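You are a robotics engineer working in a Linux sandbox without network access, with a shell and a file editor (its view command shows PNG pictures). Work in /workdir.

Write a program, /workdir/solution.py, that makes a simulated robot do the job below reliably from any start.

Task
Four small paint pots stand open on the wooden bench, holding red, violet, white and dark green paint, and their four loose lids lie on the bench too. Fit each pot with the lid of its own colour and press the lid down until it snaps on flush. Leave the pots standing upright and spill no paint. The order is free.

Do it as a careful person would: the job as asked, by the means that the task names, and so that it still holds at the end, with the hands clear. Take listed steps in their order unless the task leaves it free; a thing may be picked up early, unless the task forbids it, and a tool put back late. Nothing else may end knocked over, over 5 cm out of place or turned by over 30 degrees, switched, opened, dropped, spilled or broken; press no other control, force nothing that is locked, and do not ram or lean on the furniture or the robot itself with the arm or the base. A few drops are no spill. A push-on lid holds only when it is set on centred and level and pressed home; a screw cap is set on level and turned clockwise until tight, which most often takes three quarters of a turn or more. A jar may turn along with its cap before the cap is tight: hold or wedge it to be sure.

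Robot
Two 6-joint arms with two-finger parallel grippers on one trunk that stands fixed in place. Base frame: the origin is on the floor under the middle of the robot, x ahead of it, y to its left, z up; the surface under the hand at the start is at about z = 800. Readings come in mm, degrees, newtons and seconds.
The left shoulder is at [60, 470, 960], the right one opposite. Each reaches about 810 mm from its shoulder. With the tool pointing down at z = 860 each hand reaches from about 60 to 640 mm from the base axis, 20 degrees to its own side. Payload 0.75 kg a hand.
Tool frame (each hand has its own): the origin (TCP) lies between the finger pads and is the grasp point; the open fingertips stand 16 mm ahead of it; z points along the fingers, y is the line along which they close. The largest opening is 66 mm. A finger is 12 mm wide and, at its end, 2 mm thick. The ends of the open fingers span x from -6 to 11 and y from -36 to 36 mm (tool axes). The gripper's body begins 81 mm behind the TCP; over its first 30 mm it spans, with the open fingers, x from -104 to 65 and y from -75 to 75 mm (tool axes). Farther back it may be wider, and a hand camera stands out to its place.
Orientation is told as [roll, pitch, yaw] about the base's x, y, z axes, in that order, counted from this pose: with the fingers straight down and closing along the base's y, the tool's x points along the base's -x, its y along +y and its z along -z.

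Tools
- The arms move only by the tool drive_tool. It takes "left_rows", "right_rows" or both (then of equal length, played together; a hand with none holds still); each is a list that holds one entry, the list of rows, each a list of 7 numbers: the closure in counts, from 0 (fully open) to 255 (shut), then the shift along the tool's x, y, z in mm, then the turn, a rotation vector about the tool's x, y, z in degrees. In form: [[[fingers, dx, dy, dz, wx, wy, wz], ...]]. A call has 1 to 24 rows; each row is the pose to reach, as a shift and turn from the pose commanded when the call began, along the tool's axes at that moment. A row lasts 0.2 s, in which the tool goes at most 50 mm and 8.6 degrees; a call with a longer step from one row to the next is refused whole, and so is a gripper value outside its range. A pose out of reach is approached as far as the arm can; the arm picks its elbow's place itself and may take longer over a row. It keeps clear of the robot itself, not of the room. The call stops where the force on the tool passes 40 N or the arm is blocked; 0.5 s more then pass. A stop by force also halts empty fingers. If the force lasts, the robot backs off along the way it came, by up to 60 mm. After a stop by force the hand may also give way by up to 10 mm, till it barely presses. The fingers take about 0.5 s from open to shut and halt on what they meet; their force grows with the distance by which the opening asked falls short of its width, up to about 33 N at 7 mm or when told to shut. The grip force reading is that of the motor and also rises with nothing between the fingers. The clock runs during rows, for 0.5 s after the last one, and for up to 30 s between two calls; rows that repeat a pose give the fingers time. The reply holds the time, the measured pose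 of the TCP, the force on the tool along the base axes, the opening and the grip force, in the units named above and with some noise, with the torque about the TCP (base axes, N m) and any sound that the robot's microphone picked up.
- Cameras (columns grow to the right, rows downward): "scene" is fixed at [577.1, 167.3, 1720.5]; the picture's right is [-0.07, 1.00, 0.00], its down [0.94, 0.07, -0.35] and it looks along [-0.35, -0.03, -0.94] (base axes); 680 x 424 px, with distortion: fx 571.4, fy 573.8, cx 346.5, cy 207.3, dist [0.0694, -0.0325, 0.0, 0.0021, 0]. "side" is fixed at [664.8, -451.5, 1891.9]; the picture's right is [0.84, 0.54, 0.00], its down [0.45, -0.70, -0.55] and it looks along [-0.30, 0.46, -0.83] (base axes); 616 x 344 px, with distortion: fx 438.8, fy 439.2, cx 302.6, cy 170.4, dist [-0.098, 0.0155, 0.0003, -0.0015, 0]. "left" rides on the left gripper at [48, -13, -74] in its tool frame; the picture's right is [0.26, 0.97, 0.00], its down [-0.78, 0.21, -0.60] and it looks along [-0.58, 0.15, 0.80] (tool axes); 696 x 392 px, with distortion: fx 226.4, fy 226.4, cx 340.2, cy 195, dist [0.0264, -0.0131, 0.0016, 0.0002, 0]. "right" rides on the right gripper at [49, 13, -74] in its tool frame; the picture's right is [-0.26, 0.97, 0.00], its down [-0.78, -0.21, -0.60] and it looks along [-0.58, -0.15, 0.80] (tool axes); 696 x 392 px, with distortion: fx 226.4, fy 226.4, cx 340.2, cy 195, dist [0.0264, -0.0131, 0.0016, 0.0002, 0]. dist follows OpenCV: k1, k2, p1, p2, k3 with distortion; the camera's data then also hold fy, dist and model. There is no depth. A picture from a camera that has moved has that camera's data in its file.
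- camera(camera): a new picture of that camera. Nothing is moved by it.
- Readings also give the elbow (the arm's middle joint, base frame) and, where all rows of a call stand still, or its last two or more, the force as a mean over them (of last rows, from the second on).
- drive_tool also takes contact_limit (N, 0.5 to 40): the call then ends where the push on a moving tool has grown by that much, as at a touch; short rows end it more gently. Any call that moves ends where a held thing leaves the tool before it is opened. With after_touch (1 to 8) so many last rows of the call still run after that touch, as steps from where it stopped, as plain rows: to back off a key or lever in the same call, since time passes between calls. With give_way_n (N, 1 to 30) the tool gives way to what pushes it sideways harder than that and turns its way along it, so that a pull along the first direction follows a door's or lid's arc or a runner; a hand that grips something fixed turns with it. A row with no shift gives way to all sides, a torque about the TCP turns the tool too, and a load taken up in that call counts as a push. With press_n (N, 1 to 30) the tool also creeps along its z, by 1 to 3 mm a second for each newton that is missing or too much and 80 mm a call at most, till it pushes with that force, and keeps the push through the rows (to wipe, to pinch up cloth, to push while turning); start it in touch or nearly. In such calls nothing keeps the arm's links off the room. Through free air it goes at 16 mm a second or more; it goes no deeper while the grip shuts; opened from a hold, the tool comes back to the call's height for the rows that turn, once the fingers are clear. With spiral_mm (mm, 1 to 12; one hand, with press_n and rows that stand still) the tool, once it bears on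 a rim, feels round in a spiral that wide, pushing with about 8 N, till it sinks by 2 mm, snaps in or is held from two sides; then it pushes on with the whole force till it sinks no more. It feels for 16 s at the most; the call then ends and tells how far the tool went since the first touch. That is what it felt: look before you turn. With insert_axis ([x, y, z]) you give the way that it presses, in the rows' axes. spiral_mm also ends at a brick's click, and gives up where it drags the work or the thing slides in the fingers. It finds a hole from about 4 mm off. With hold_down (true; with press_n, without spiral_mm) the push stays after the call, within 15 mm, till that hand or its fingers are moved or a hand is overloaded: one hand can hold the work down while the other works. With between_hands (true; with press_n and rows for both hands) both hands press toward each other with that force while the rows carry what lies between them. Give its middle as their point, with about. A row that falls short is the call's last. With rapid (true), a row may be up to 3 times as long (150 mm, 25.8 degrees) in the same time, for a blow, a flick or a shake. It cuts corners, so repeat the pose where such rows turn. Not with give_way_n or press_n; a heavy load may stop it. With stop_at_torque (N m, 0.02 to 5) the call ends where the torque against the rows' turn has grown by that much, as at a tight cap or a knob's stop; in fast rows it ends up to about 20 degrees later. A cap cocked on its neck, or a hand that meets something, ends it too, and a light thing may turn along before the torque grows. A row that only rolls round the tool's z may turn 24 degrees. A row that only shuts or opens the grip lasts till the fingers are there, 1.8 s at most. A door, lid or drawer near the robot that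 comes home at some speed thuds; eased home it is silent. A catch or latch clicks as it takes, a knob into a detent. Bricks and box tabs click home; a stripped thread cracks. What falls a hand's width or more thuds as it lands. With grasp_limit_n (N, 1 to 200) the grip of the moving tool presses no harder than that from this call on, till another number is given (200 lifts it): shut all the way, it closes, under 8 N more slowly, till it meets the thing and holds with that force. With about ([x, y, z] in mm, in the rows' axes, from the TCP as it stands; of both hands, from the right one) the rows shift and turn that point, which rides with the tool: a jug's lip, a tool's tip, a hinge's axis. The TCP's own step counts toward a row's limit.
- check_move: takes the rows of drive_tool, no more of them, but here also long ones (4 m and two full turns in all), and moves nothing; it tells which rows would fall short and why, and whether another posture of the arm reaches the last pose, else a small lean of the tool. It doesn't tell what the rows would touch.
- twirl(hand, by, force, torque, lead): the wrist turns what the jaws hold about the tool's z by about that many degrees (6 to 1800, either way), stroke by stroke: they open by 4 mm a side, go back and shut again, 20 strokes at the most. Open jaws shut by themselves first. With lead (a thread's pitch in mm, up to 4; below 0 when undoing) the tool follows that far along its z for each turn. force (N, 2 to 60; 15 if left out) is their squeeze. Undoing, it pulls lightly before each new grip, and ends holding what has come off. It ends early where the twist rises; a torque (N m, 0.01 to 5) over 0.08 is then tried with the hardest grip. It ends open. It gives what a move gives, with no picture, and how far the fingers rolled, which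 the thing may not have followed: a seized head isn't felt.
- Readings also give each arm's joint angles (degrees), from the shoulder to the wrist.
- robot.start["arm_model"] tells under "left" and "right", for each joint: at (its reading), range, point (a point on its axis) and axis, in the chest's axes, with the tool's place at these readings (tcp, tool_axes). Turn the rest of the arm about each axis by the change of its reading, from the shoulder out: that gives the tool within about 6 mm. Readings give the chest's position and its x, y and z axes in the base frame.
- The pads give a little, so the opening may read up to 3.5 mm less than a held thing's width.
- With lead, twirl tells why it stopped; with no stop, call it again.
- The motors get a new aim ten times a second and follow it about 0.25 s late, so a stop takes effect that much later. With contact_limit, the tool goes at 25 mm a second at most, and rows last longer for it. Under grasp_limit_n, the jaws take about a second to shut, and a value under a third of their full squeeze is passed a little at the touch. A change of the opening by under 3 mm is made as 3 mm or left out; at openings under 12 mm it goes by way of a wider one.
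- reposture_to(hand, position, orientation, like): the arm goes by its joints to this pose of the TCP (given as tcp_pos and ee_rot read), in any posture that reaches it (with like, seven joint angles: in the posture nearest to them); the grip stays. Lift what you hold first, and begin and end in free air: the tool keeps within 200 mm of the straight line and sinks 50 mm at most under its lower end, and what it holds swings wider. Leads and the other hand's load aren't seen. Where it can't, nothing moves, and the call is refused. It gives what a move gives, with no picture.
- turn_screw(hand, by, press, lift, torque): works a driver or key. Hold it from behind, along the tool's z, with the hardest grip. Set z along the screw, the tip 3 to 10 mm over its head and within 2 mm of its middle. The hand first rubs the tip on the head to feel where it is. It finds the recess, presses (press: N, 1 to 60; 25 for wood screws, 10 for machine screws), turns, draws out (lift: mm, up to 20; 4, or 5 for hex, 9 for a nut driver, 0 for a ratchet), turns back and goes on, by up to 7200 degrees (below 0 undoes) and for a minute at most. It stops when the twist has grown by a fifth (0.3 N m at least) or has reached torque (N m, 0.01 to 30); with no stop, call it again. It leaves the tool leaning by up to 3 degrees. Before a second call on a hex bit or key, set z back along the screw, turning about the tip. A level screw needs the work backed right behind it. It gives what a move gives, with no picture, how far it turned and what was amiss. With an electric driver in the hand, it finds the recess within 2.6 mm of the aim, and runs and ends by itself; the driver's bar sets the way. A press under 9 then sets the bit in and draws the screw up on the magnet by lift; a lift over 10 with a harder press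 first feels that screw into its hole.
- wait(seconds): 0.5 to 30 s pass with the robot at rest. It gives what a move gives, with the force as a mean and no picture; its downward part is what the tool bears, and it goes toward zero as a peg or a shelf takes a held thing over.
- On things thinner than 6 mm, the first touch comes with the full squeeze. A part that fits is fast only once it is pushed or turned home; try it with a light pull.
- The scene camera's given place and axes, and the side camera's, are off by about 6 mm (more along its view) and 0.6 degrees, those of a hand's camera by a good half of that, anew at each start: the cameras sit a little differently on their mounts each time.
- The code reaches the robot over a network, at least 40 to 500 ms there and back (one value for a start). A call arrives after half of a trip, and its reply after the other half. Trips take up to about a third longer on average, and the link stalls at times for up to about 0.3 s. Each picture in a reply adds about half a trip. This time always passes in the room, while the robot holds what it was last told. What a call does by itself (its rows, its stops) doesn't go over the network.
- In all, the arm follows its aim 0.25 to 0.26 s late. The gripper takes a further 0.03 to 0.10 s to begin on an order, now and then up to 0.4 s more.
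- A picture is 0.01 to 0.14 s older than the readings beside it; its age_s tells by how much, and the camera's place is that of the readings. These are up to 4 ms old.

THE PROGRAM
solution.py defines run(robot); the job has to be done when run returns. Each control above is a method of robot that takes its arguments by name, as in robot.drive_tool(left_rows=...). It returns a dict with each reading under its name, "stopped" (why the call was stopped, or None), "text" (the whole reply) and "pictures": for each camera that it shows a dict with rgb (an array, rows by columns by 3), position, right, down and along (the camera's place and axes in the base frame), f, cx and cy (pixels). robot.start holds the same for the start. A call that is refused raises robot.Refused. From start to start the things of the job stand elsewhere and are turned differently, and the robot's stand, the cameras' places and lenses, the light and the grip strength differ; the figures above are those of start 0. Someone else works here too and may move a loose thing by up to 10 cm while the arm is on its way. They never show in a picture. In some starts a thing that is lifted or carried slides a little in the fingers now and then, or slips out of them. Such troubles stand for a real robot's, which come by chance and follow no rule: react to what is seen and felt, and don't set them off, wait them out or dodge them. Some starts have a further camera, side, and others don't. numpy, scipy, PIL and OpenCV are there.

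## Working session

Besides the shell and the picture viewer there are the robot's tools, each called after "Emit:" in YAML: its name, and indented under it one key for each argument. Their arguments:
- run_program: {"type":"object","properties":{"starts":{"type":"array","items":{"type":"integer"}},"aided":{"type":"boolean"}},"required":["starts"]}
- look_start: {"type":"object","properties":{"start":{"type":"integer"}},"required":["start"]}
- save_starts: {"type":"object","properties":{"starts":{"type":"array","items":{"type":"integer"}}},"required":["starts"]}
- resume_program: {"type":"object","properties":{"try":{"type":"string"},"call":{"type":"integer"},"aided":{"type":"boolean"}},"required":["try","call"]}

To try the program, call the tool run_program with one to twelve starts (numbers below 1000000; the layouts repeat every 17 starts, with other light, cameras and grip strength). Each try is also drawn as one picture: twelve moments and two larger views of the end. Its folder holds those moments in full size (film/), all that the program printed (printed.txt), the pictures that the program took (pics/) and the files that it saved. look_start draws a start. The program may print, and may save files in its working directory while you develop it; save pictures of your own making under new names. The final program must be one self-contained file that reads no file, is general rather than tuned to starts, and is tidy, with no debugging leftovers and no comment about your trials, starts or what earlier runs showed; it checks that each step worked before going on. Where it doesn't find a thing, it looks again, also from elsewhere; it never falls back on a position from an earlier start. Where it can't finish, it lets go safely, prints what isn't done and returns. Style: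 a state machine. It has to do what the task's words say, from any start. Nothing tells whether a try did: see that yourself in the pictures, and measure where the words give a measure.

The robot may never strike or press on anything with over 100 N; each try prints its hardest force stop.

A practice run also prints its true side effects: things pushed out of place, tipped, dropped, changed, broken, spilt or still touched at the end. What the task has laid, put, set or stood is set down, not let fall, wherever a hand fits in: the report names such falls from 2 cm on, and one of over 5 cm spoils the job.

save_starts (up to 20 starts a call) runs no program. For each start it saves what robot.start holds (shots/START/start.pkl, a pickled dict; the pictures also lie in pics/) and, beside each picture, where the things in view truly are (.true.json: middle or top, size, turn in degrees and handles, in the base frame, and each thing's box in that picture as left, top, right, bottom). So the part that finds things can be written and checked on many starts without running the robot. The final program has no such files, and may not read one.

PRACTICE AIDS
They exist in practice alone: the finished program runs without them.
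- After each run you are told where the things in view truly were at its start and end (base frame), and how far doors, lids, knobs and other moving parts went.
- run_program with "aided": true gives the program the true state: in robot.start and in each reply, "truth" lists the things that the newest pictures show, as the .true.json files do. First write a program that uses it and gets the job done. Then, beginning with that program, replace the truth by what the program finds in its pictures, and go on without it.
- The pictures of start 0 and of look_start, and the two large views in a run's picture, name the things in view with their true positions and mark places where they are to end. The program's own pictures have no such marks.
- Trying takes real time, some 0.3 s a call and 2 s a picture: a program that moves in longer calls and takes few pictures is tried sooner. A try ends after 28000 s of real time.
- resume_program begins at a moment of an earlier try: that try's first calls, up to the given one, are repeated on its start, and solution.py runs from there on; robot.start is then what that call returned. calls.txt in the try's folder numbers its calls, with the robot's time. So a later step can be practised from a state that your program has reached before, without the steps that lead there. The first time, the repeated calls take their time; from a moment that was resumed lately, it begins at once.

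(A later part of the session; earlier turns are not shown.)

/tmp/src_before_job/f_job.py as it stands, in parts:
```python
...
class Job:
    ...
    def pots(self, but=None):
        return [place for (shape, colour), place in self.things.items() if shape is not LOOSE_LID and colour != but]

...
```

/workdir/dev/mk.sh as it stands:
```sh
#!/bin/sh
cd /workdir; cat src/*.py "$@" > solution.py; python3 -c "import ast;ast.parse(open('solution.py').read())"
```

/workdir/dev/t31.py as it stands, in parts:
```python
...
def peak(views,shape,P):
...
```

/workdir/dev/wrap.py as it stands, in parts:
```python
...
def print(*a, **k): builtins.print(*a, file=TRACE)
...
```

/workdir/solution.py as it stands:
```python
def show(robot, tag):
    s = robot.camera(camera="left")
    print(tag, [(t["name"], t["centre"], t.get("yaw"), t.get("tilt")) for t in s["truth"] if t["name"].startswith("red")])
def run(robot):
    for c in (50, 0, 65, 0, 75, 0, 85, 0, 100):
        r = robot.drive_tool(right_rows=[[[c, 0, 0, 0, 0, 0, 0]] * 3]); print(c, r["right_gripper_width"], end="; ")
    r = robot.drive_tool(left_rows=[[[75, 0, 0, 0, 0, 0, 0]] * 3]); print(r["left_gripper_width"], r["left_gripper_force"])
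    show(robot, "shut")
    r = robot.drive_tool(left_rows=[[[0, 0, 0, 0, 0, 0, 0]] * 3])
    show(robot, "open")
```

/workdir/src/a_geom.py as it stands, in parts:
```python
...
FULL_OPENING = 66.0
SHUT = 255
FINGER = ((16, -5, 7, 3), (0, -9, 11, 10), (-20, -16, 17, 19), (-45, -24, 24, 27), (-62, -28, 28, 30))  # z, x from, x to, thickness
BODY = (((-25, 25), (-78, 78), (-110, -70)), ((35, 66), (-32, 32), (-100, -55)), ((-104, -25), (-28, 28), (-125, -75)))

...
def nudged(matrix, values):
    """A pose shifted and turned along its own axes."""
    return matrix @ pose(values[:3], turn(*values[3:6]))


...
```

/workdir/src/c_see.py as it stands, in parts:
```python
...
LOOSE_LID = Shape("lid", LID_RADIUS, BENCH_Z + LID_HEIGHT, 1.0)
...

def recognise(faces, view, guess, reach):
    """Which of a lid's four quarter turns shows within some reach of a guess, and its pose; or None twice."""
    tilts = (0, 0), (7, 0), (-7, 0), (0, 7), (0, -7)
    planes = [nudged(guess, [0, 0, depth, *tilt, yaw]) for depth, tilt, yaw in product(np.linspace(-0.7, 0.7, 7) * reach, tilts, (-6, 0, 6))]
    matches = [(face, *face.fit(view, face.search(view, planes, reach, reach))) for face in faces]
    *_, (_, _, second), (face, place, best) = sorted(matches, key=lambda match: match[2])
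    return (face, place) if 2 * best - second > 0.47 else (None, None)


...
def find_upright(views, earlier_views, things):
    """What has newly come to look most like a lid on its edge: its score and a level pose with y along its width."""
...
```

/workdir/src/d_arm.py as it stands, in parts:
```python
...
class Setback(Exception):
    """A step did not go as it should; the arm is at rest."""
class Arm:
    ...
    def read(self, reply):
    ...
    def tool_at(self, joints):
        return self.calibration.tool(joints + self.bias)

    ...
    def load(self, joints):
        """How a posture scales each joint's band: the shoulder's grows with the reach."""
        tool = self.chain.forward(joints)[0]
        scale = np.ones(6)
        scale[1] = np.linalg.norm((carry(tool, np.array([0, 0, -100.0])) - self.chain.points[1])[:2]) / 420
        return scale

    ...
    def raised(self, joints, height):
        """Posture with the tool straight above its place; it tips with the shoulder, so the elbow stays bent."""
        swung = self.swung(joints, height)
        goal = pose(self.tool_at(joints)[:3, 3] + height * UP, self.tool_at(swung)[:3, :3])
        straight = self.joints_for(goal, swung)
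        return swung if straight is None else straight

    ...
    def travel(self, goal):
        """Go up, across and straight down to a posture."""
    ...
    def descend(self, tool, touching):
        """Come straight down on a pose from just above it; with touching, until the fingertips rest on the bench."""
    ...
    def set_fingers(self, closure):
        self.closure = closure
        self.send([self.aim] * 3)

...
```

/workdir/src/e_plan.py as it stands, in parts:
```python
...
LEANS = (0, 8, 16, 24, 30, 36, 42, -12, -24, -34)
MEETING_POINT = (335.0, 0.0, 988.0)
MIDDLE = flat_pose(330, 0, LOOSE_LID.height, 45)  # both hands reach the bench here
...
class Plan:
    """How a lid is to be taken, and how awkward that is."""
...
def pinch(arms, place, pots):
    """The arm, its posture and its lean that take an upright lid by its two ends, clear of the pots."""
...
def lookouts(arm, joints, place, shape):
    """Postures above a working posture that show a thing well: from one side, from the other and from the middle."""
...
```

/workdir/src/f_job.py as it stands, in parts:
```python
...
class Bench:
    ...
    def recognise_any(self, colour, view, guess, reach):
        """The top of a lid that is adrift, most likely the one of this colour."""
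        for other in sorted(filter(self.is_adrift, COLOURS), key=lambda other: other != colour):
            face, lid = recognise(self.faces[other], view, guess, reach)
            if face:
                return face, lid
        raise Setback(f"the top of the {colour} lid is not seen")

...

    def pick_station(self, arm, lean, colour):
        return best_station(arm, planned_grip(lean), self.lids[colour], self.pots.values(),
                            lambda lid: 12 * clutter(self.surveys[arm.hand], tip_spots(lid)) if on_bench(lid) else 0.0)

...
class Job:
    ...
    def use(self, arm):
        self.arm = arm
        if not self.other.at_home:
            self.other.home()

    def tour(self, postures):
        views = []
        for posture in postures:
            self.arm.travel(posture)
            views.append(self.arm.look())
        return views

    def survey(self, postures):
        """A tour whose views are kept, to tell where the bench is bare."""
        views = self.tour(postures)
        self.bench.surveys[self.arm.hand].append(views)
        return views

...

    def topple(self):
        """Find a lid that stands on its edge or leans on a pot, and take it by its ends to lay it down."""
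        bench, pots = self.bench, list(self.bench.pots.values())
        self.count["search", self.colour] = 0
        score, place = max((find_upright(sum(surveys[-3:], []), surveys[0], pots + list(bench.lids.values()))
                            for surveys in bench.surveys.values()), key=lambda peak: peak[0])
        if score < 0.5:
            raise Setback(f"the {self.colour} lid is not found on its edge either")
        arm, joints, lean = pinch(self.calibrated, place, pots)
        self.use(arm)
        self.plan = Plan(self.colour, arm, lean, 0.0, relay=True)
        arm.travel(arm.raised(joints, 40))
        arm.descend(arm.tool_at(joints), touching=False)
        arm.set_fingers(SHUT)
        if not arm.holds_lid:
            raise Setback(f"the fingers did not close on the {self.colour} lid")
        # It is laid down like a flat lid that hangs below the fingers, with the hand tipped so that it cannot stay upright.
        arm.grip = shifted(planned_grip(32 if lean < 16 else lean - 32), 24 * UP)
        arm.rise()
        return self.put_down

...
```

```bash
cd /workdir; python3 - <<'E'
def sub(f,a,b):
    s=open(f).read(); assert s.count(a)==1,(f,a,s.count(a)); open(f,'w').write(s.replace(a,b))
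sub('src/e_plan.py','MEETING_POINT = (335.0, 0.0, 988.0)','MEETING_POINT = (335.0, 0.0, 1025.0)')
sub('src/a_geom.py','SHUT = 255\n','SHUT = 255\nPINCHED = 75  # a closure at which the fingers hold a lid by two sides, but leave alone one that stands askew\n')
sub('src/c_see.py','def recognise(faces, view, guess, reach):','def recognise(faces, view, guess, reach, least_score=0.47):')
sub('src/c_see.py','if 2 * best - second > 0.47 else','if 2 * best - second > least_score else')
sub('src/f_job.py','face, lid = recognise(self.faces[other], view, guess, reach)','face, lid = recognise(self.faces[other], view, guess, reach, least_score=0.38)')
sub('src/f_job.py','''    def pick_station(self''','''    def upright_lid(self):
        """Level pose of a lid that the last surveys show on its edge."""
        things = [*self.pots.values(), *self.lids.values()]
        score, place = max((find_upright(sum(surveys[-4:], []), surveys[0], things) for surveys in self.surveys.values()),
                           key=lambda peak: peak[0])
        if score < 0.5:
            raise Setback("no lid is seen on its edge")
        return place

    def pick_station(self''')
s=open('src/f_job.py').read()
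a=s.index('    def topple(self):'); b=s.index('        if not arm.holds_lid:\n            raise Setback(f"the fingers did not close')
s=s[:a]+'''    def topple(self):
        """Find a lid that stands on its edge or leans on a pot, and take it by its ends to lay it down."""
        bench = self.bench
        self.count["search", self.colour] = 0
        place = bench.upright_lid()
        arm, joints, _ = pinch(self.calibrated, place, bench.pots.values())
        self.use(arm)
        self.survey(lookouts(arm, joints, place, LOOSE_LID))
        _, joints, lean = pinch([arm], bench.upright_lid(), bench.pots.values())
        self.plan = Plan(self.colour, arm, lean, 0.0, relay=True)
        arm.travel(arm.raised(joints, 40))
        arm.descend(arm.tool_at(joints), touching=False)
        arm.set_fingers(PINCHED)
'''+s[b:]
open('src/f_job.py','w').write(s)
E
sed -n '/def topple/,/def find_pot/p' src/f_job.py
```

```text
    def topple(self):
        """Find a lid that stands on its edge or leans on a pot, and take it by its ends to lay it down."""
        bench = self.bench
        self.count["search", self.colour] = 0
        place = bench.upright_lid()
        arm, joints, _ = pinch(self.calibrated, place, bench.pots.values())
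        self.use(arm)
        self.survey(lookouts(arm, joints, place, LOOSE_LID))
        _, joints, lean = pinch([arm], bench.upright_lid(), bench.pots.values())
        self.plan = Plan(self.colour, arm, lean, 0.0, relay=True)
        arm.travel(arm.raised(joints, 40))
        arm.descend(arm.tool_at(joints), touching=False)
        arm.set_fingers(PINCHED)
        if not arm.holds_lid:
            raise Setback(f"the fingers did not close on the {self.colour} lid")
        # It is laid down like a flat lid that hangs below the fingers, with the hand tipped so that it cannot stay upright.
        arm.grip = shifted(planned_grip(32 if lean < 16 else lean - 32), 24 * UP)
        arm.rise()
        return self.put_down

    def find_pot(self):
```

```bash
cd /workdir; python3 - <<'E'
def sub(f,a,b):
    s=open(f).read(); assert s.count(a)==1,(f,a,s.count(a)); open(f,'w').write(s.replace(a,b))
sub('src/f_job.py','surveys[-4:]','surveys[-3:]')
sub('src/f_job.py','that the last surveys show on its edge','that the last three surveys show on its edge')
sub('src/f_job.py','        self.survey(lookouts(arm, joints, place, LOOSE_LID))\n        _, joints','        bench.surveys[arm.hand][-1] += self.tour(lookouts(arm, joints, place, LOOSE_LID))\n        _, joints')
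E
sh dev/mk.sh dev/wrap.py dev/standtest.py
```

```text
(no output)
```

Emit:
run_program:
  starts: [11,14,16]
  aided: true

```text
start 11: the program ran to its end; ended at 2168 s after 1108 calls; force stops 1, the hardest at 40 N; side effects: none; picture: runs/038_start11/film.png
truly, at the start (base frame, mm): red paint pot middle [467.0, 351.0, 830.0], turned 93.0 degrees; violet paint pot middle [464.0, 119.0, 830.0], turned -12.0 degrees; white paint pot middle [461.0, -26.0, 830.0], turned 89.0 degrees; dark green paint pot middle [370.0, -181.0, 830.0], turned -152.0 degrees; violet pot lid middle [370.0, 270.0, 804.0], turned -90.0 degrees; red pot lid middle [370.0, 150.0, 804.0], turned -90.0 degrees; white pot lid middle [370.0, -90.0, 804.0], turned -90.0 degrees; fine brush middle [519.0, 147.0, 817.0], turned 158.0 degrees; dark green pot lid middle [370.0, 30.0, 804.0], turned -90.0 degrees; gessoed panel middle [615.0, 265.0, 809.0], turned -91.0 degrees; bare lime panel middle [615.0, 405.0, 809.0], turned -88.0 degrees; gilded panel middle [615.0, 125.0, 809.0], turned -89.0 degrees; agate burnisher middle [518.0, -210.0, 806.0], turned 90.0 degrees; gilding drawer middle [469.0, 157.0, 670.0], slid to 0.0 (shut 0.0, open 340.0); varnish brush middle [547.0, -223.0, 806.0], turned 90.0 degrees; bole brush middle [575.0, -220.0, 805.0], turned 90.0 degrees
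truly, at the end (base frame, mm): red paint pot middle [465.0, 351.0, 830.0], turned 93.0 degrees; violet paint pot middle [461.0, 121.0, 830.0], turned -12.0 degrees; white paint pot middle [462.0, -25.0, 830.0], turned 88.0 degrees; dark green paint pot middle [369.0, -183.0, 830.0], turned -155.0 degrees; red pot lid middle [465.0, 351.0, 860.0], turned 92.0 degrees; dark green pot lid middle [369.0, -183.0, 860.0], turned 25.0 degrees; water mister trigger middle [575.0, -604.0, 980.0], turned to -0.0 degrees (shut 0.0, open 20.0); sanding block middle [570.0, -390.0, 815.0], turned 0.0 degrees; sponge middle [570.0, -470.0, 816.0]; violet pot lid middle [461.0, 121.0, 860.0], turned -12.0 degrees; agate burnisher middle [518.0, -210.0, 806.0], turned 90.0 degrees; water mister middle [575.0, -635.0, 912.0], turned -90.0 degrees; varnish brush middle [547.0, -223.0, 806.0], turned 90.0 degrees; bare lime panel middle [615.0, 405.0, 809.0], turned -88.0 degrees; teaspoon middle [565.0, -535.0, 807.0], turned 0.0 degrees; stirring stick middle [515.0, -660.0, 802.0], turned -90.0 degrees
truly, parts that move: gilding drawer slides from 0 (shut) to 340 (open) mm: 0 at the start, 0 to 0 on the way, 0 at the end; light box power button slides from 0 (shut) to 2 (open) mm: -0 at the start, -0 to -0 on the way, -0 at the end; water mister trigger turns from 0 (shut) to 20 (open) degrees: -0 at the start, -0 to -0 on the way, -0 at the end; card drawer slides from 0 (shut) to 340 (open) mm: 0 at the start, 0 to 0 on the way, 0 at the end
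4 flush; find_lid: the red lid has been moved; find_lid: the dark green lid has been moved

start 14: the program ran to its end; ended at 2736 s after 1389 calls; force stops 0; side effects: none; picture: runs/038_start14/film.png
truly, at the start (base frame, mm): red paint pot middle [464.0, 234.0, 830.0], turned 130.0 degrees; violet paint pot middle [470.0, 83.0, 830.0], turned 88.0 degrees; white paint pot middle [451.0, -40.0, 830.0], turned 66.0 degrees; dark green paint pot middle [457.0, -271.0, 830.0], turned -70.0 degrees; white pot lid middle [370.0, -140.0, 804.0], turned -90.0 degrees; dark green pot lid middle [370.0, -20.0, 804.0], turned -90.0 degrees; agate burnisher middle [518.0, -260.0, 806.0], turned 90.0 degrees; red pot lid middle [370.0, 100.0, 804.0], turned -90.0 degrees; violet pot lid middle [370.0, 220.0, 804.0], turned -90.0 degrees; varnish brush middle [547.0, -273.0, 806.0], turned 90.0 degrees; fine brush middle [431.0, 126.0, 803.0], turned -89.0 degrees; bole brush middle [575.0, -270.0, 805.0], turned 90.0 degrees; finished olive panel middle [615.0, -65.0, 809.0], turned -92.0 degrees; flat gesso brush middle [625.0, -270.0, 808.0], turned 90.0 degrees; card drawer middle [469.0, -248.0, 670.0], slid to 0.0 (shut 0.0, open 340.0); gilded panel middle [615.0, 75.0, 809.0], turned -89.0 degrees
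truly, at the end (base frame, mm): red paint pot middle [464.0, 234.0, 830.0], turned 130.0 degrees; violet paint pot middle [468.0, 85.0, 830.0], turned 88.0 degrees; white paint pot middle [451.0, -40.0, 830.0], turned 66.0 degrees; dark green paint pot middle [457.0, -271.0, 830.0], turned -70.0 degrees; red pot lid middle [464.0, 234.0, 860.0], turned 41.0 degrees; agate burnisher middle [518.0, -260.0, 806.0], turned 90.0 degrees; sanding block middle [570.0, -440.0, 815.0], turned 0.0 degrees; water mister trigger middle [575.0, -654.0, 980.0], turned to -0.0 degrees (shut 0.0, open 20.0); varnish brush middle [547.0, -273.0, 806.0], turned 90.0 degrees; sponge middle [570.0, -520.0, 816.0]; fine brush middle [434.0, 124.0, 803.0], turned -89.0 degrees; bole brush middle [575.0, -270.0, 805.0], turned 90.0 degrees; bare lime panel middle [615.0, 355.0, 809.0], turned -88.0 degrees; violet pot lid middle [468.0, 85.0, 860.0], turned -3.0 degrees
truly, parts that move: card drawer slides from 0 (shut) to 340 (open) mm: 0 at the start, 0 to 0 on the way, 0 at the end; water mister trigger turns from 0 (shut) to 20 (open) degrees: -0 at the start, -0 to -0 on the way, -0 at the end; brush drawer slides from 0 (shut) to 340 (open) mm: 0 at the start, 0 to 0 on the way, 0 at the end; gilding drawer slides from 0 (shut) to 340 (open) mm: 0 at the start, 0 to 0 on the way, 0 at the end; light box power button slides from 0 (shut) to 2 (open) mm: -0 at the start, -0 to -0 on the way, -0 at the end
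3 flush; grasp: the fingers did not close on the violet lid; find_lid: the violet lid has been moved; grasp: the red lid lies where the violet one was expected; topple: the fingers did not close on the dark green lid; topple: the fingers did not close on the dark green lid; topple: the fingers did not close on the dark green lid; Not done: the dark green pot is not closed.

start 16: the program ran to its end; ended at 2090 s after 1169 calls; force stops 0; side effects: none; picture: runs/038_start16/film.png
truly, at the start (base frame, mm): red paint pot middle [474.0, 305.0, 830.0], turned 164.0 degrees; violet paint pot middle [477.0, 167.0, 830.0], turned -82.0 degrees; white paint pot middle [440.0, 84.0, 830.0], turned -178.0 degrees; dark green paint pot middle [445.0, -122.0, 830.0], turned -65.0 degrees; white pot lid middle [370.0, -90.0, 804.0], turned -90.0 degrees; dark green pot lid middle [370.0, 30.0, 804.0], turned -90.0 degrees; violet pot lid middle [370.0, 270.0, 804.0], turned -90.0 degrees; red pot lid middle [370.0, 150.0, 804.0], turned -90.0 degrees; agate burnisher middle [518.0, -210.0, 806.0], turned 90.0 degrees; fine brush middle [520.0, 130.0, 803.0], turned 93.0 degrees; varnish brush middle [547.0, -223.0, 806.0], turned 90.0 degrees; bole brush middle [575.0, -220.0, 805.0], turned 90.0 degrees; gessoed panel middle [615.0, 265.0, 809.0], turned -91.0 degrees; finished olive panel middle [615.0, -15.0, 809.0], turned -92.0 degrees; gilded panel middle [615.0, 125.0, 809.0], turned -89.0 degrees; bare lime panel middle [615.0, 405.0, 809.0], turned -88.0 degrees
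truly, at the end (base frame, mm): red paint pot middle [470.0, 307.0, 830.0], turned 166.0 degrees; violet paint pot middle [476.0, 168.0, 830.0], turned -81.0 degrees; white paint pot middle [437.0, 84.0, 830.0], turned -174.0 degrees; dark green paint pot middle [442.0, -122.0, 830.0], turned -64.0 degrees; red pot lid middle [470.0, 307.0, 860.0], turned -105.0 degrees; water mister trigger middle [575.0, -604.0, 980.0], turned to -0.0 degrees (shut 0.0, open 20.0); violet pot lid middle [476.0, 168.0, 860.0], turned -173.0 degrees; sanding block middle [570.0, -390.0, 815.0], turned 0.0 degrees; sponge middle [570.0, -470.0, 816.0]; dark green pot lid middle [442.0, -122.0, 860.0], turned -64.0 degrees; agate burnisher middle [517.0, -212.0, 806.0], turned 99.0 degrees; white pot lid middle [437.0, 84.0, 860.0], turned 96.0 degrees; water mister middle [575.0, -635.0, 912.0], turned -90.0 degrees; teaspoon middle [565.0, -535.0, 807.0], turned 0.0 degrees; varnish brush middle [547.0, -223.0, 806.0], turned 90.0 degrees; stirring stick middle [515.0, -660.0, 802.0], turned -90.0 degrees
truly, parts that move: card drawer slides from 0 (shut) to 340 (open) mm: 0 at the start, 0 to 0 on the way, 0 at the end; water mister trigger turns from 0 (shut) to 20 (open) degrees: -0 at the start, -0 to -0 on the way, -0 at the end; gilding drawer slides from 0 (shut) to 340 (open) mm: 0 at the start, 0 to 0 on the way, 0 at the end; light box power button slides from 0 (shut) to 2 (open) mm: -0 at the start, -0 to -0 on the way, -0 at the end
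4 flush; bring: the lid has slipped out of the fingers; grasp: the lid has slipped out of the fingers
```

```bash
cd /workdir; for s in 11 14 16; do echo "=== $s"; grep -nE "STAND|upright|topple|turn_over|^[a-z_]*:|flush|Not |STOP" runs/038_start$s/trace.txt | cut -c1-110; done; grep FELL runs/038_start14/trace.txt | tail -3; grep -A8 "topple dark" runs/038_start14/trace.txt | grep -E "reach|pots"
```

```text
=== 11
18:   STAND violet [481.23 157.53 831.18] bearing 81 tilt 75
36:[158] turn_over violet left (0, 3.3, '') 
81:The violet lid sits flush on its pot.
94:   STAND red [425.04 -16.08 826.73] bearing 157 tilt 90
111:[384] topple red right (42, 8.2, '') 
112:    upright 0.66 [422. -24.] 0
113:    upright 0.83 [426. -16.] 160
114:    upright 0.79 [422. -22.] 0
115:    upright 0.83 [426. -16.] 160
124:find_lid: the red lid has been moved
169:      STOP 511 stopped in row 5 (left hand): the force on the tool passed its limit at 40 N (the readings 
193:The red lid sits flush on its pot.
206:   STAND dark green [ 387.   -218.11  825.94] bearing 275 tilt 90
223:[680] topple dark green left (42, 7.0, '') 
224:    upright 0.42 [232. 350.] 15
225:    upright 0.76 [ 388. -220.] 90
226:    upright 0.42 [232. 350.] 15
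227:    upright 0.77 [ 388. -218.] 90
236:find_lid: the dark green lid has been moved
329:The dark green lid sits flush on its pot.
342:   STAND white [432.51  -1.81 825.86] bearing 159 tilt 75
359:[1033] topple white left (42, 10.1, '') 
360:    upright 0.71 [426.   2.] 165
361:    upright 0.73 [436.   0.] 160
362:    upright 0.68 [426. -16.] 20
363:    upright 0.73 [436.   0.] 160
397:The white lid sits flush on its pot.
=== 14
18:   STAND white [ 422.04 -259.52  825.62] bearing 189 tilt 75
35:[203] topple white left (42, 7.8, '') 
36:    upright 0.39 [ 420. -272.] 0
37:    upright 0.8 [ 418. -256.] 10
38:    upright 0.39 [ 420. -272.] 0
39:    upright 0.82 [ 418. -256.] 10
76:The white lid sits flush on its pot.
90:   STAND violet [428.75  76.25 833.49] bearing 207 tilt 90
108:grasp: the fingers did not close on the violet lid
114:find_lid: the violet lid has been moved
123:grasp: the red lid lies where the violet one was expected
142:[485] turn_over violet left (0, 8.1, '') 
188:The violet lid sits flush on its pot.
202:   STAND red [420.75 235.04 826.38] bearing 200 tilt 75
219:[706] topple red right (42, 9.6, '') 
220:    upright 0.69 [420. 234.] 20
221:    upright 0.42 [414. 194.] 25
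222:    upright 0.77 [420. 234.] 20
223:    upright 0.42 [414. 194.] 25
257:The red lid sits flush on its pot.
271:   STAND dark green [468.7  -72.67 825.06] bearing 286 tilt 65
288:[919] topple dark green left (42, 7.3, '') 
289:    upright 0.34 [232. 184.] 30
290:    upright 0.55 [468. -76.] 115
291:    upright 0.34 [232. 184.] 30
292:    upright 0.58 [472. -72.] 135
294:topple: the fingers did not close on the dark green lid
312:[1039] topple dark green left (16, 0.0, 'RELAY') 
313:    upright 0.34 [232. 182.] 30
314:    upright 0.64 [466. -76.] 120
315:    upright 0.34 [232. 182.] 30
316:    upright 0.67 [466. -74.] 130
318:topple: the fingers did not close on the dark green lid
336:[1162] topple dark green left (16, 0.0, 'RELAY') 
337:    upright 0.33 [230. 128.] 30
338:    upright 0.61 [462. -80.] 120
339:    upright 0.33 [230. 128.] 30
340:    upright 0.63 [464. -76.] 130
342:topple: the fingers did not close on the dark green lid
376:Not done: the dark green pot is not closed.
=== 16
18:   STAND dark green [ 450.57 -161.39  826.36] bearing 289 tilt 90
36:[155] turn_over dark green right (0, 0.2, '') 
117:      STOP 315 stopped in row 5 (right hand): the held thing left the tool; the commanded pose is now the 
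118:bring: the lid has slipped out of the fingers
137:[386] turn_over dark green right (8, 1.3, '') 
180:The dark green lid sits flush on its pot.
193:   STAND white [ 477.55 -169.7   827.47] bearing 306 tilt 90
209:[541] turn_over white right (0, 5.5, 'RELAY') 
265:The white lid sits flush on its pot.
278:   STAND red [431.41 297.8  825.83] bearing 191 tilt 75
295:[806] topple red right (42, 8.4, '') 
296:    upright 0.67 [426. 306.] 150
297:    upright 0.45 [ 508. -270.] 20
298:    upright 0.69 [428. 300.] 0
299:    upright 0.45 [ 508. -270.] 20
358:The red lid sits flush on its pot.
371:   STAND violet [398.64  52.17 824.31] bearing 224 tilt 75
388:      STOP 1014 stopped in row 8 (right hand): the held thing left the tool; the commanded pose is now the
389:grasp: the lid has slipped out of the fingers
408:[1084] turn_over violet left (0, 2.5, '') 
451:The violet lid sits flush on its pot.
   FELL dark green [462.0, -83.0, 825.0] tilt 58 found False
   FELL dark green [462.0, -83.0, 825.0] tilt 58 found False
   FELL dark green [462.0, -83.0, 825.0] tilt 58 found False
    reach right 1 calls [-0.34 -0.85 -0.49 -0.17 -0.06  0.13] [ 39.  54.  48.  12.  81. -96.]
    reach right 3 calls [-1.05 -0.99 -0.35 -0.14  0.2   0.02] [ 39.  52.  52.  13.  78. -92.]
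    reach right 1 calls [ 0.16 -0.85  0.34 -0.1  -0.17 -0.14] [ 39.  51.  54.  13.  77. -92.]
```

```bash
cd /workdir; python3 - <<'E'
def sub(f,a,b):
    s=open(f).read(); assert s.count(a)==1,(f,a,s.count(a)); open(f,'w').write(s.replace(a,b))
sub('src/f_job.py','''        _, joints, lean = pinch([arm], bench.upright_lid(), bench.pots.values())
''','''        twist = (20, 0, -20)[self.count["topple", self.colour] % 3]  # a pinch that has missed is tried at another angle
        _, joints, lean = pinch([arm], nudged(bench.upright_lid(), [0, 0, 0, 0, 0, twist]), bench.pots.values())
''')
E
cat > dev/t80.py <<'E'
import sys,pickle,numpy as np,glob,os
for f in sorted(glob.glob('runs/0[23]*/log2.pkl')):
    try: d=pickle.load(open(f,'rb'))
    except Exception as e: continue
    last={}; handled=set(); out=[]; any_truth=False
    for e in d['log']:
        if e['kind']=='look' and e.get('truth'):
            any_truth=True
            if e['state']=='grasp' or e['state']=='drag': handled.add(e['colour']+' pot lid')
            for k,t in e['truth'].items():
                if 'centre' not in t or k in handled: continue
                c=np.array(t['centre'][:2])
                if k in last and np.linalg.norm(c-last[k])>15: out.append((e['n'],e['state'],k,last[k].tolist(),c.tolist()))
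                last[k]=c
    if any_truth: print(f[5:-9],out,flush=True)
E
timeout 570 python3 dev/t80.py
```

```text
020_start0 []
020_start2 []
020_start4 []
020_start7 []
022_start0 []
022_start2 [(355, 'bring', 'violet paint pot', [449.0, 80.0], [461.0, 50.0]), (358, 'find_pot', 'violet paint pot', [461.0, 50.0], [506.0, 64.0]), (361, 'find_pot', 'violet paint pot', [506.0, 64.0], [412.0, 49.0]), (364, 'find_pot', 'violet paint pot', [412.0, 49.0], [435.0, 48.0]), (372, 'search', 'violet paint pot', [435.0, 48.0], [412.0, 42.0])]
023_start10 []
023_start11 []
023_start12 []
023_start5 []
023_start6 []
023_start8 []
024_start12 []
024_start14 []
024_start16 []
024_start21 []
024_start24 []
024_start8 []
025_start50 []
025_start51 []
025_start53 []
025_start54 []
025_start55 []
025_start56 []
025_start57 []
025_start58 []
025_start59 []
025_start61 []
025_start62 []
026_start63 []
026_start64 []
026_start65 []
026_start66 []
026_start67 []
026_start68 []
026_start70 []
026_start73 []
026_start74 []
026_start75 []
028_start2 []
028_start4 []
028_start5 []
028_start6 []
028_start7 []
029_start4 []
029_start7 [(107, 'grasp', 'fine brush', [455.0, 189.0], [463.0, 244.0])]
029_start8 [(80, 'drag', 'fine brush', [410.0, 61.0], [414.0, 46.0])]
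030_start7 []
030_start8 []
033_start12 [(851, 'drag', 'fine brush', [513.0, 39.0], [536.0, 52.0]), (851, 'drag', 'gilded panel', [615.0, 75.0], [636.0, 75.0]), (870, 'drag', 'gessoed panel', [615.0, 215.0], [629.0, 236.0])]
033_start2 []
033_start4 []
033_start5 []
033_start6 [(331, 'grasp', 'red pot lid', [371.0, 49.0], [395.0, 17.0])]
033_start8 []
034_start12 []
034_start2 [(890, 'search', 'dark green paint pot', [423.0, -260.0], [409.0, -293.0])]
034_start5 [(810, 'search', 'red paint pot', [368.0, 249.0], [389.0, 229.0])]
034_start8 []
035_start10 [(780, 'search', 'violet paint pot', [526.0, 198.0], [543.0, 176.0])]
035_start11 [(616, 'search', 'red paint pot', [467.0, 351.0], [484.0, 445.0]), (695, 'turn_over', 'dark green paint pot', [370.0, -182.0], [412.0, -185.0]), (808, 'search', 'dark green paint pot', [412.0, -185.0], [393.0, -183.0])]
035_start4 []
035_start6 []
038_start11 []
038_start14 [(382, 'find_pot', 'red pot lid', [369.0, 101.0], [378.0, 59.0])]
038_start16 []
```

```bash
cd /workdir && cp -r src src_bak6 && sh dev/mk.sh && wc -l solution.py src/*.py && cat dev/mk.sh && python3 -m pyflakes solution.py 2>&1 | head
```

```text
  1743 solution.py
   199 src/a_geom.py
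   193 src/b_cam.py
   329 src/c_see.py
   289 src/d_arm.py
   162 src/e_plan.py
   571 src/f_job.py
  3486 total
#!/bin/sh
cd /workdir; cat src/*.py "$@" > solution.py; python3 -c "import ast;ast.parse(open('solution.py').read())"
python3.13: No module named pyflakes
```

```bash
cd /workdir && sed -n 1,420p solution.py
```

```text
"""Fit four paint pots with their own lids and press each lid home.

Lengths are in mm, angles in degrees, forces in N; a pose is a 4 x 4 matrix in the base frame.
"""
from collections import Counter
from copy import copy
from dataclasses import dataclass, replace
from itertools import product

import cv2
import numpy as np
from scipy import ndimage
from scipy.spatial.transform import Rotation

COLOURS = ("red", "violet", "white", "dark green")
HANDS = ("left", "right")

# The bench and the things on it. Pots and lids are rounded squares (superellipses).
BENCH_Z = 800.0
BENCH_AREA = (230.0, 650.0, -520.0, 560.0)  # x and y range in which things are looked for
SQUARENESS = 3.3
LID_RADIUS, LID_HEIGHT = 26.9, 7.0
POT_RADIUS, POT_HEIGHT = 24.4, 59.6
LID_OVERLAP = 3.6  # how far a closed lid reaches down over the rim

# The gripper, in the tool's frame.
TIP_Z = 16.0
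FULL_OPENING = 66.0
SHUT = 255
PINCHED = 75  # a closure at which the fingers hold a lid by two sides, but leave alone one that stands askew
FINGER = ((16, -5, 7, 3), (0, -9, 11, 10), (-20, -16, 17, 19), (-45, -24, 24, 27), (-62, -28, 28, 30))  # z, x from, x to, thickness
BODY = (((-25, 25), (-78, 78), (-110, -70)), ((35, 66), (-32, 32), (-100, -55)), ((-104, -25), (-28, 28), (-125, -75)))

UP = np.array([0.0, 0.0, 1.0])
TOOL_DOWN = np.diag([-1.0, 1.0, -1.0])


# ---------------------------------------------------------------- geometry

def turn(*vector):
    """Rotation matrix of a rotation vector."""
    return Rotation.from_rotvec(vector, degrees=True).as_matrix()


def turn_vector(matrix):
    return Rotation.from_matrix(matrix).as_rotvec(degrees=True)


def pose(position=(0, 0, 0), rotation=np.eye(3)):
    matrix = np.eye(4)
    matrix[:3, :3], matrix[:3, 3] = rotation, position
    return matrix


def flat_pose(x, y, z, yaw):
    return pose((x, y, z), turn(0, 0, yaw))


def shifted(matrix, shift):
    return pose(shift) @ matrix


def inverse(matrix):
    return np.linalg.inv(matrix)


def nudged(matrix, values):
    """A pose shifted and turned along its own axes."""
    return matrix @ pose(values[:3], turn(*values[3:6]))


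def quarters(matrix):
    """A pose turned about its own z in the four ways that leave a square as it is."""
    return [nudged(matrix, [0, 0, 0, 0, 0, angle]) for angle in (0, 90, 180, 270)]


def carry(matrix, points):
    """Points given in a pose's frame, told in the frame of that pose."""
    return points @ matrix[:3, :3].T + matrix[:3, 3]


def pose_gap(start, goal):
    """Shift and turn (base axes) that lead from one pose to another."""
    return np.r_[goal[:3, 3] - start[:3, 3], turn_vector(goal[:3, :3] @ start[:3, :3].T)]


def distance(first, second):
    """How far two poses lie apart, seen from above."""
    return np.linalg.norm(first[:2, 3] - second[:2, 3])


def yaw_of(matrix):
    return np.degrees(np.arctan2(matrix[1, 0], matrix[0, 0]))


def tilt_of(matrix):
    return np.degrees(np.arccos(np.clip(matrix[2, 2], -1, 1)))


def square_angle(angle):
    """An angle reduced to -45..45: a square looks the same every quarter turn."""
    return (angle + 45) % 90 - 45


def attitude(azimuth, lean):
    """Tool rotation: fingers down, leaning about their closing line towards the azimuth."""
    return turn(0, 0, azimuth) @ turn(0, -lean, 0) @ TOOL_DOWN


def azimuth_of(tool):
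    return np.degrees(np.arctan2(-tool[0, 1], tool[1, 1]))


def outline(radius, count=96):
    """Points and outward normals of a rounded square in the plane z = 0."""
    angle = (np.arange(count) + 0.5) * 2 * np.pi / count
    way = np.stack([np.cos(angle), np.sin(angle), 0 * angle], 1)
    points = radius * way / (np.abs(way) ** SQUARENESS).sum(1, keepdims=True) ** (1 / SQUARENESS)
    normals = np.sign(way) * np.abs(way) ** (SQUARENESS - 1)
    return points, normals / np.linalg.norm(normals, axis=1, keepdims=True)


def finger_points(side, opening):
    """Points on one finger (side 1 or -1) in the tool's frame."""
    return np.array([(x, side * (opening / 2 + y), z)
                     for z, x0, x1, thickness in FINGER for x in (x0, (x0 + x1) / 2, x1) for y in (0, thickness)], float)


def hand_points(opening):
    """Points all over the gripper, in the tool's frame."""
    boxes = [point for box in BODY for point in product(*(np.linspace(low, high, 2 + (high - low) // 15) for low, high in box))]
    return np.vstack([boxes, finger_points(1, opening), finger_points(-1, opening)])


OPEN_HAND, SHUT_HAND = hand_points(FULL_OPENING), hand_points(0.0)


def robust_fit(residuals, start, spread, scale, rounds, weights=1.0, step=1e-3):
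    """Gauss-Newton fit with Cauchy weights and a prior of the given spread about zero."""
    values = np.array(start, float)
    spread = np.asarray(spread, float)
    for _ in range(rounds):
        now = residuals(values)
        slopes = np.stack([residuals(values + way) - residuals(values - way) for way in np.eye(len(values)) * step], 1) / (2 * step)
        weighted = slopes * (weights / (scale ** 2 + now ** 2))[:, None]
        values -= np.linalg.solve(weighted.T @ slopes + np.diag(spread ** -2), weighted.T @ now + values / spread ** 2)
    return values


# ---------------------------------------------------------------- kinematics

class Chain:
    """The six moving joints of an arm: base, shoulder, elbow, forearm roll, wrist pitch, wrist roll."""

    MOVING = [0, 1, 3, 4, 5, 6]

    def __init__(self, start, hand):
        model = start["arm_model"][hand]
        chest = pose(start["chest position"], np.transpose(start["chest axes"]))
        axes = np.array(model["axis"])[self.MOVING] @ chest[:3, :3].T
        self.axes = axes / np.linalg.norm(axes, axis=1, keepdims=True)
        self.points = carry(chest, np.array(model["point"])[self.MOVING])
        self.origin = np.array(model["at"])[self.MOVING]
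        self.limits = np.array(model["range"])[self.MOVING].T
        tool = chest @ pose(model["tcp"], np.transpose(model["tool_axes"]))
        self.tool = pose(tool[:3, 3], turn(*turn_vector(tool[:3, :3])))
        self.skews = [np.cross(np.eye(3), axis) for axis in self.axes]

    def forward(self, joints):
        """Tool pose and Jacobian (per degree) for one set of joint angles or a stack of them."""
        angles = np.radians(np.asarray(joints) - self.origin)
        frame = np.broadcast_to(np.eye(4), angles.shape[:-1] + (4, 4))
        axes, points = [], []
        for k, skew in enumerate(self.skews):
            axes.append(frame[..., :3, :3] @ self.axes[k])
            points.append(frame[..., :3, :3] @ self.points[k] + frame[..., :3, 3])
            angle = angles[..., k, None, None]
            link = np.zeros(frame.shape)
            link[..., :3, :3] = np.eye(3) + np.sin(angle) * skew + (1 - np.cos(angle)) * (skew @ skew)
            link[..., :3, 3] = self.points[k] - link[..., :3, :3] @ self.points[k]
            link[..., 3, 3] = 1
            frame = frame @ link
        tool = frame @ self.tool
        axes = np.stack(axes, -2)
        levers = np.cross(axes, tool[..., None, :3, 3] - np.stack(points, -2)) * np.pi / 180
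        return tool, np.concatenate([levers, axes], -1).swapaxes(-1, -2)

    def approach(self, goal, guess):
        """Joint angles near the guess that bring the tool nearest to the goal, and by how much it misses."""
        joints = np.array(guess, float)
        for _ in range(30):
            tool, jacobian = self.forward(joints)
            gap = pose_gap(tool, goal)
            miss = np.abs(gap).max()
            if miss < 1e-3:
                break
            step = np.linalg.solve(jacobian.T @ jacobian + min(1e-2, 1e-2 * miss) * np.eye(6), jacobian.T @ gap)
            joints += step * min(1.0, 25 / np.abs(step).max())
        return joints, miss


# ---------------------------------------------------------------- pictures

class View:
    """A picture with its lens and the pose of its camera."""

    def __init__(self, picture):
        self.rgb = np.ascontiguousarray(picture["rgb"], dtype=np.uint8)
        self.grey = self.rgb.astype(np.float32).mean(2)
        axes = np.transpose([picture["right"], picture["down"], picture["along"]])
        self.pose = pose(picture["position"], turn(*turn_vector(axes)))
        self.focus = np.array([picture["f"], picture.get("fy", picture["f"])])
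        self.centre = np.array([picture["cx"], picture["cy"]])
        self.distortion = np.array(picture.get("dist", [0.0] * 5), float)
        self.free = np.ones(self.rgb.shape[:2], np.uint8)  # where the gripper does not block the view

    def pixels(self, local):
        """Where points given in the camera's frame appear."""
        depth = np.maximum(local[..., 2], 1.0)
        x, y = local[..., 0] / depth, local[..., 1] / depth
        r2 = np.minimum(x * x + y * y, 4.0)
        k1, k2, p1, p2, k3 = self.distortion
        gain = 1 + r2 * (k1 + r2 * (k2 + r2 * k3))
        bent = [x * gain + 2 * p1 * x * y + p2 * (r2 + 2 * x * x), y * gain + p1 * (r2 + 2 * y * y) + 2 * p2 * x * y]
        return np.stack(bent, -1) * self.focus + self.centre

    def project(self, points):
        return self.pixels(carry(inverse(self.pose), points))

    def rays(self, pixels):
        """Unit rays through pixels, in the camera's frame."""
        lens = np.array([[self.focus[0], 0, self.centre[0]], [0, self.focus[1], self.centre[1]], [0, 0, 1]])
        flat = cv2.undistortPoints(np.reshape(pixels, (-1, 1, 2)).astype(float), lens, self.distortion).reshape(-1, 2)
        rays = np.c_[flat, np.ones(len(flat))]
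        return rays / np.linalg.norm(rays, axis=1, keepdims=True)

    def hidden_by(self, solids, margin):
        """Mask of the pixels that convex solids (corner points in the camera's frame) cover."""
        mask = np.zeros(self.free.shape, np.uint8)
        for corners in solids:
            cv2.fillConvexPoly(mask, cv2.convexHull(np.rint(self.pixels(corners)).astype(np.int32)), 1)
        return cv2.dilate(mask, np.ones((2 * margin + 1,) * 2, np.uint8))


def sample(image, pixels):
    """Image values at a grid of pixel positions; zero outside the image."""
    pixels = np.clip(pixels, -5000, 5000).astype(np.float32)
    return cv2.remap(image, pixels[..., 0], pixels[..., 1], cv2.INTER_LINEAR)


class Calibration:
    """Finds how the tool and its camera truly stand, from features that the hand's pictures share.

    The unknowns are the offset of each joint, its sag under the arm's weight, the camera's seat on the
    gripper and the height of the bench. Features on the bench must meet there; others must have rays that meet.
    """

    SPREAD = np.array([0.01, 1.5, 1.5, 3, 3, 3] + [0.01, 0.5, 0.5, 0.5, 0.5, 0.01] + [0.4] * 3 + [4] * 3 + [3.0])
    PARTNERS = 8
    MATCHES_PER_PAIR = 120
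    LEAST_GAIN = 0.12

    def __init__(self, chain, seat):
        self.chain = chain
        self.read_seat = seat
        self.values = np.zeros(len(self.SPREAD))
        self.shift = np.zeros(3)  # along the bench, which a hand's own pictures cannot tell
        self.views = []
        self.pairs = np.zeros((0, 2), int)
        self.rays = np.zeros((0, 2, 3))
        self.detector = cv2.SIFT_create(1500, contrastThreshold=0.012, edgeThreshold=8)

    def joint_error(self, joints, values):
        weight_lever = self.chain.forward(joints)[1][..., 2, :] / 7
        return values[:6] + values[6:12] * weight_lever

    def tool(self, joints, values=None):
        """True pose of the tool at joint readings, with the bench at BENCH_Z."""
        values = self.values if values is None else values
        return shifted(self.chain.forward(joints + self.joint_error(joints, values))[0], self.shift + values[18] * UP)

    def joints_for(self, tool, guess):
        """Joint readings at which the tool truly has a pose, or None."""
        true_joints, miss = self.chain.approach(shifted(tool, -self.shift - self.values[18] * UP), guess)
        if miss > 0.01:
            return None
        joints = true_joints
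        for _ in range(3):
            joints = true_joints - self.joint_error(joints, self.values)
        return joints

    def seat(self, values=None):
        values = self.values if values is None else values
        return pose(values[15:18], turn(*values[12:15])) @ self.read_seat

    def add(self, view):
        """Match a new view with the earlier ones that stand nearest and with a few others."""
        spots, looks = self.detector.detectAndCompute(cv2.cvtColor(view.rgb, cv2.COLOR_RGB2GRAY), view.free)
        small = [k for k, spot in enumerate(spots) if spot.size < 12]
        if len(small) < 10:
            return
        view.spots = view.rays(np.array([spots[k].pt for k in small]) - 0.25)  # SIFT tells a quarter pixel too much
        view.looks = np.sqrt(looks[small] / looks[small].sum(1, keepdims=True))
        order = np.argsort([np.linalg.norm(pose_gap(view.pose, old.pose) * [1, 1, 1, 2, 2, 2]) for old in self.views])
        picks = np.unique(np.geomspace(1, max(len(order), 1), self.PARTNERS).astype(int)) - 1
        for k in order if len(order) <= self.PARTNERS else order[picks]:
            old = self.views[k]
            likeness = view.looks @ old.looks.T
            best = likeness.argmax(1)
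            second, first = np.sqrt(np.maximum(2 - 2 * np.partition(likeness, -2, 1)[:, -2:], 1e-9)).T
            moved = np.linalg.norm(view.spots - old.spots[best], axis=1) > 0.01
            good = np.flatnonzero((likeness.argmax(0)[best] == np.arange(len(best))) & (first < 0.75 * second) & moved)
            good = good[np.argsort(first[good])][:self.MATCHES_PER_PAIR]
            self.pairs = np.r_[self.pairs, np.tile([len(self.views), k], (len(good), 1))]
            self.rays = np.r_[self.rays, np.stack([view.spots[good], old.spots[best[good]]], 1)]
        self.views.append(view)

    def lines(self, values, which):
        """Origins and directions of both rays of the chosen matches."""
        cameras = (self.tool(np.array([view.joints for view in self.views]), values) @ self.seat(values))[self.pairs[which]]
        return cameras[..., :3, 3], np.einsum("npij,npj->npi", cameras[..., :3, :3], self.rays[which])

    def misses(self, values, which):
        """By how many pixels the rays of matches pass each other."""
        origins, ways = self.lines(values, which)
        across = np.cross((origins[:, 1] - origins[:, 0])[:, None], ways)
        return (across[:, 0] * ways[:, 1]).sum(1) / np.sqrt((across ** 2).sum((1, 2)) + 1e-3) * self.views[0].focus[0]

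    def crossings(self, values, which):
        """Where the rays of matches cross, and by how many pixels a millimetre of height shows there."""
        origins, ways = self.lines(values, which)
        across = np.cross(ways[:, 0], ways[:, 1])
        parallax = np.linalg.norm(across, axis=1) + 1e-9
        lengths = (np.cross(origins[:, 1] - origins[:, 0], ways[:, 1]) * across).sum(1) / parallax ** 2
        points = origins[:, 0] + ways[:, 0] * lengths[:, None]
        return points, self.views[0].focus[0] * parallax / np.maximum(lengths, 50) / np.sqrt(2)

    def fit(self, scale, with_bench=True):
        """Improve the unknowns with the matches that agree to about so many pixels."""
        meeting = np.flatnonzero(np.abs(self.misses(self.values, slice(None))) < 6 * scale)
        points, gain = self.crossings(self.values, meeting)
        low = with_bench & (gain > self.LEAST_GAIN) & (np.abs(points[:, 2] - BENCH_Z) < 2.5)

        def residuals(values):
            heights = self.crossings(values, meeting[low])[0][:, 2] - BENCH_Z
            return np.r_[self.misses(values, meeting), heights * gain[low]]

        self.values = robust_fit(residuals, self.values, self.SPREAD, scale, rounds=3)
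        self.place(self.views)

    def place(self, views):
        for view in views:
            view.pose = self.tool(view.joints) @ self.seat()

    def move_by(self, shift):
        self.shift = self.shift + shift
        self.place(self.views)

    def bench_height(self):
        """Height of the lowest crowded level among the matched features."""
        points, gain = self.crossings(self.values, np.abs(self.misses(self.values, slice(None))) < 0.6)
        x, _, z = points.T
        heights = z[(gain > self.LEAST_GAIN) & (np.abs(z - BENCH_Z) < 30) & (x > BENCH_AREA[0] + 70)]
        if len(heights) < 20:
            return None
        crowd = (np.abs(heights[:, None] - heights) < 1.0).sum(1)
        level = heights[crowd >= 0.3 * crowd.max()].min()
        for _ in range(3):
            level = np.median(heights[np.abs(heights - level) < 2.0])
        return level

    def solve(self):
        """Fit the unknowns afresh. False if the pictures do not bear the result out."""
        if len(self.pairs) < 200:
            return False
        self.values = np.zeros(len(self.SPREAD))
        for scale in (4, 2, 1, 0.4):
            self.fit(scale, with_bench=False)
        height = self.bench_height()
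        if height is None:
            return False
        self.values[18] += BENCH_Z - height
        self.fit(0.3)
        return np.mean(np.abs(self.misses(self.values, slice(None))) < 0.5) > 0.4

    def improve(self, views):
        """Take in new views, but for those with the arm nearly straight, where its readings are poor."""
        for view in views:
            if view.joints[2] > 33:
                self.add(view)
        self.fit(0.3)
        self.place(views)


# ---------------------------------------------------------------- outlines

def contrast(shade):
    """Matrix that keeps differences in colour and only a share of those in brightness."""
    return np.eye(3) - (1 - shade) / 3


def find_edges(view, points, reach, shade):
    """The strongest edge within reach of each point of a closed outline: its pixel, the normal and a weight.

    Colours are counted from the one inside the outline, so light and shadow on the thing itself change only the brightness.
    """
    pixels = view.project(points)
    along = np.roll(pixels, -1, 0) - np.roll(pixels, 1, 0)
    normals = along[:, ::-1] * [1, -1] / (np.linalg.norm(along, axis=1, keepdims=True) + 1e-9)
    steps = np.arange(-reach - 2, reach + 2.1, 0.25)
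    grid = pixels[:, None] + steps[:, None] * normals[:, None]
    inside = colours_at(view, np.array([part * points + (1 - part) * points.mean(0) for part in (0.6, 0.7, 0.8, 0.9)]))
    own = np.median(inside, 0) + 9 if len(inside) else np.ones(3)
    colours = sample(view.rgb.astype(np.float32), grid) * own.mean() / own
    colours *= 90 / (colours.mean((1, 2), keepdims=True) + 8)
    profiles = ndimage.gaussian_filter1d(colours @ contrast(shade), 1.0, axis=0, mode="wrap")
    slopes = np.linalg.norm(ndimage.gaussian_filter1d(profiles, 2.5, axis=1, order=1, mode="nearest"), axis=2) * 4
    peaks = (slopes >= np.roll(slopes, 1, 1)) & (slopes > np.roll(slopes, -1, 1)) & (np.abs(steps) <= reach)
    best = np.argmax(peaks * slopes * np.exp(-0.5 * (steps / reach) ** 2), 1).clip(1, len(steps) - 2)
    before, top, after = (slopes[np.arange(len(points)), best + k] for k in (-1, 0, 1))
```

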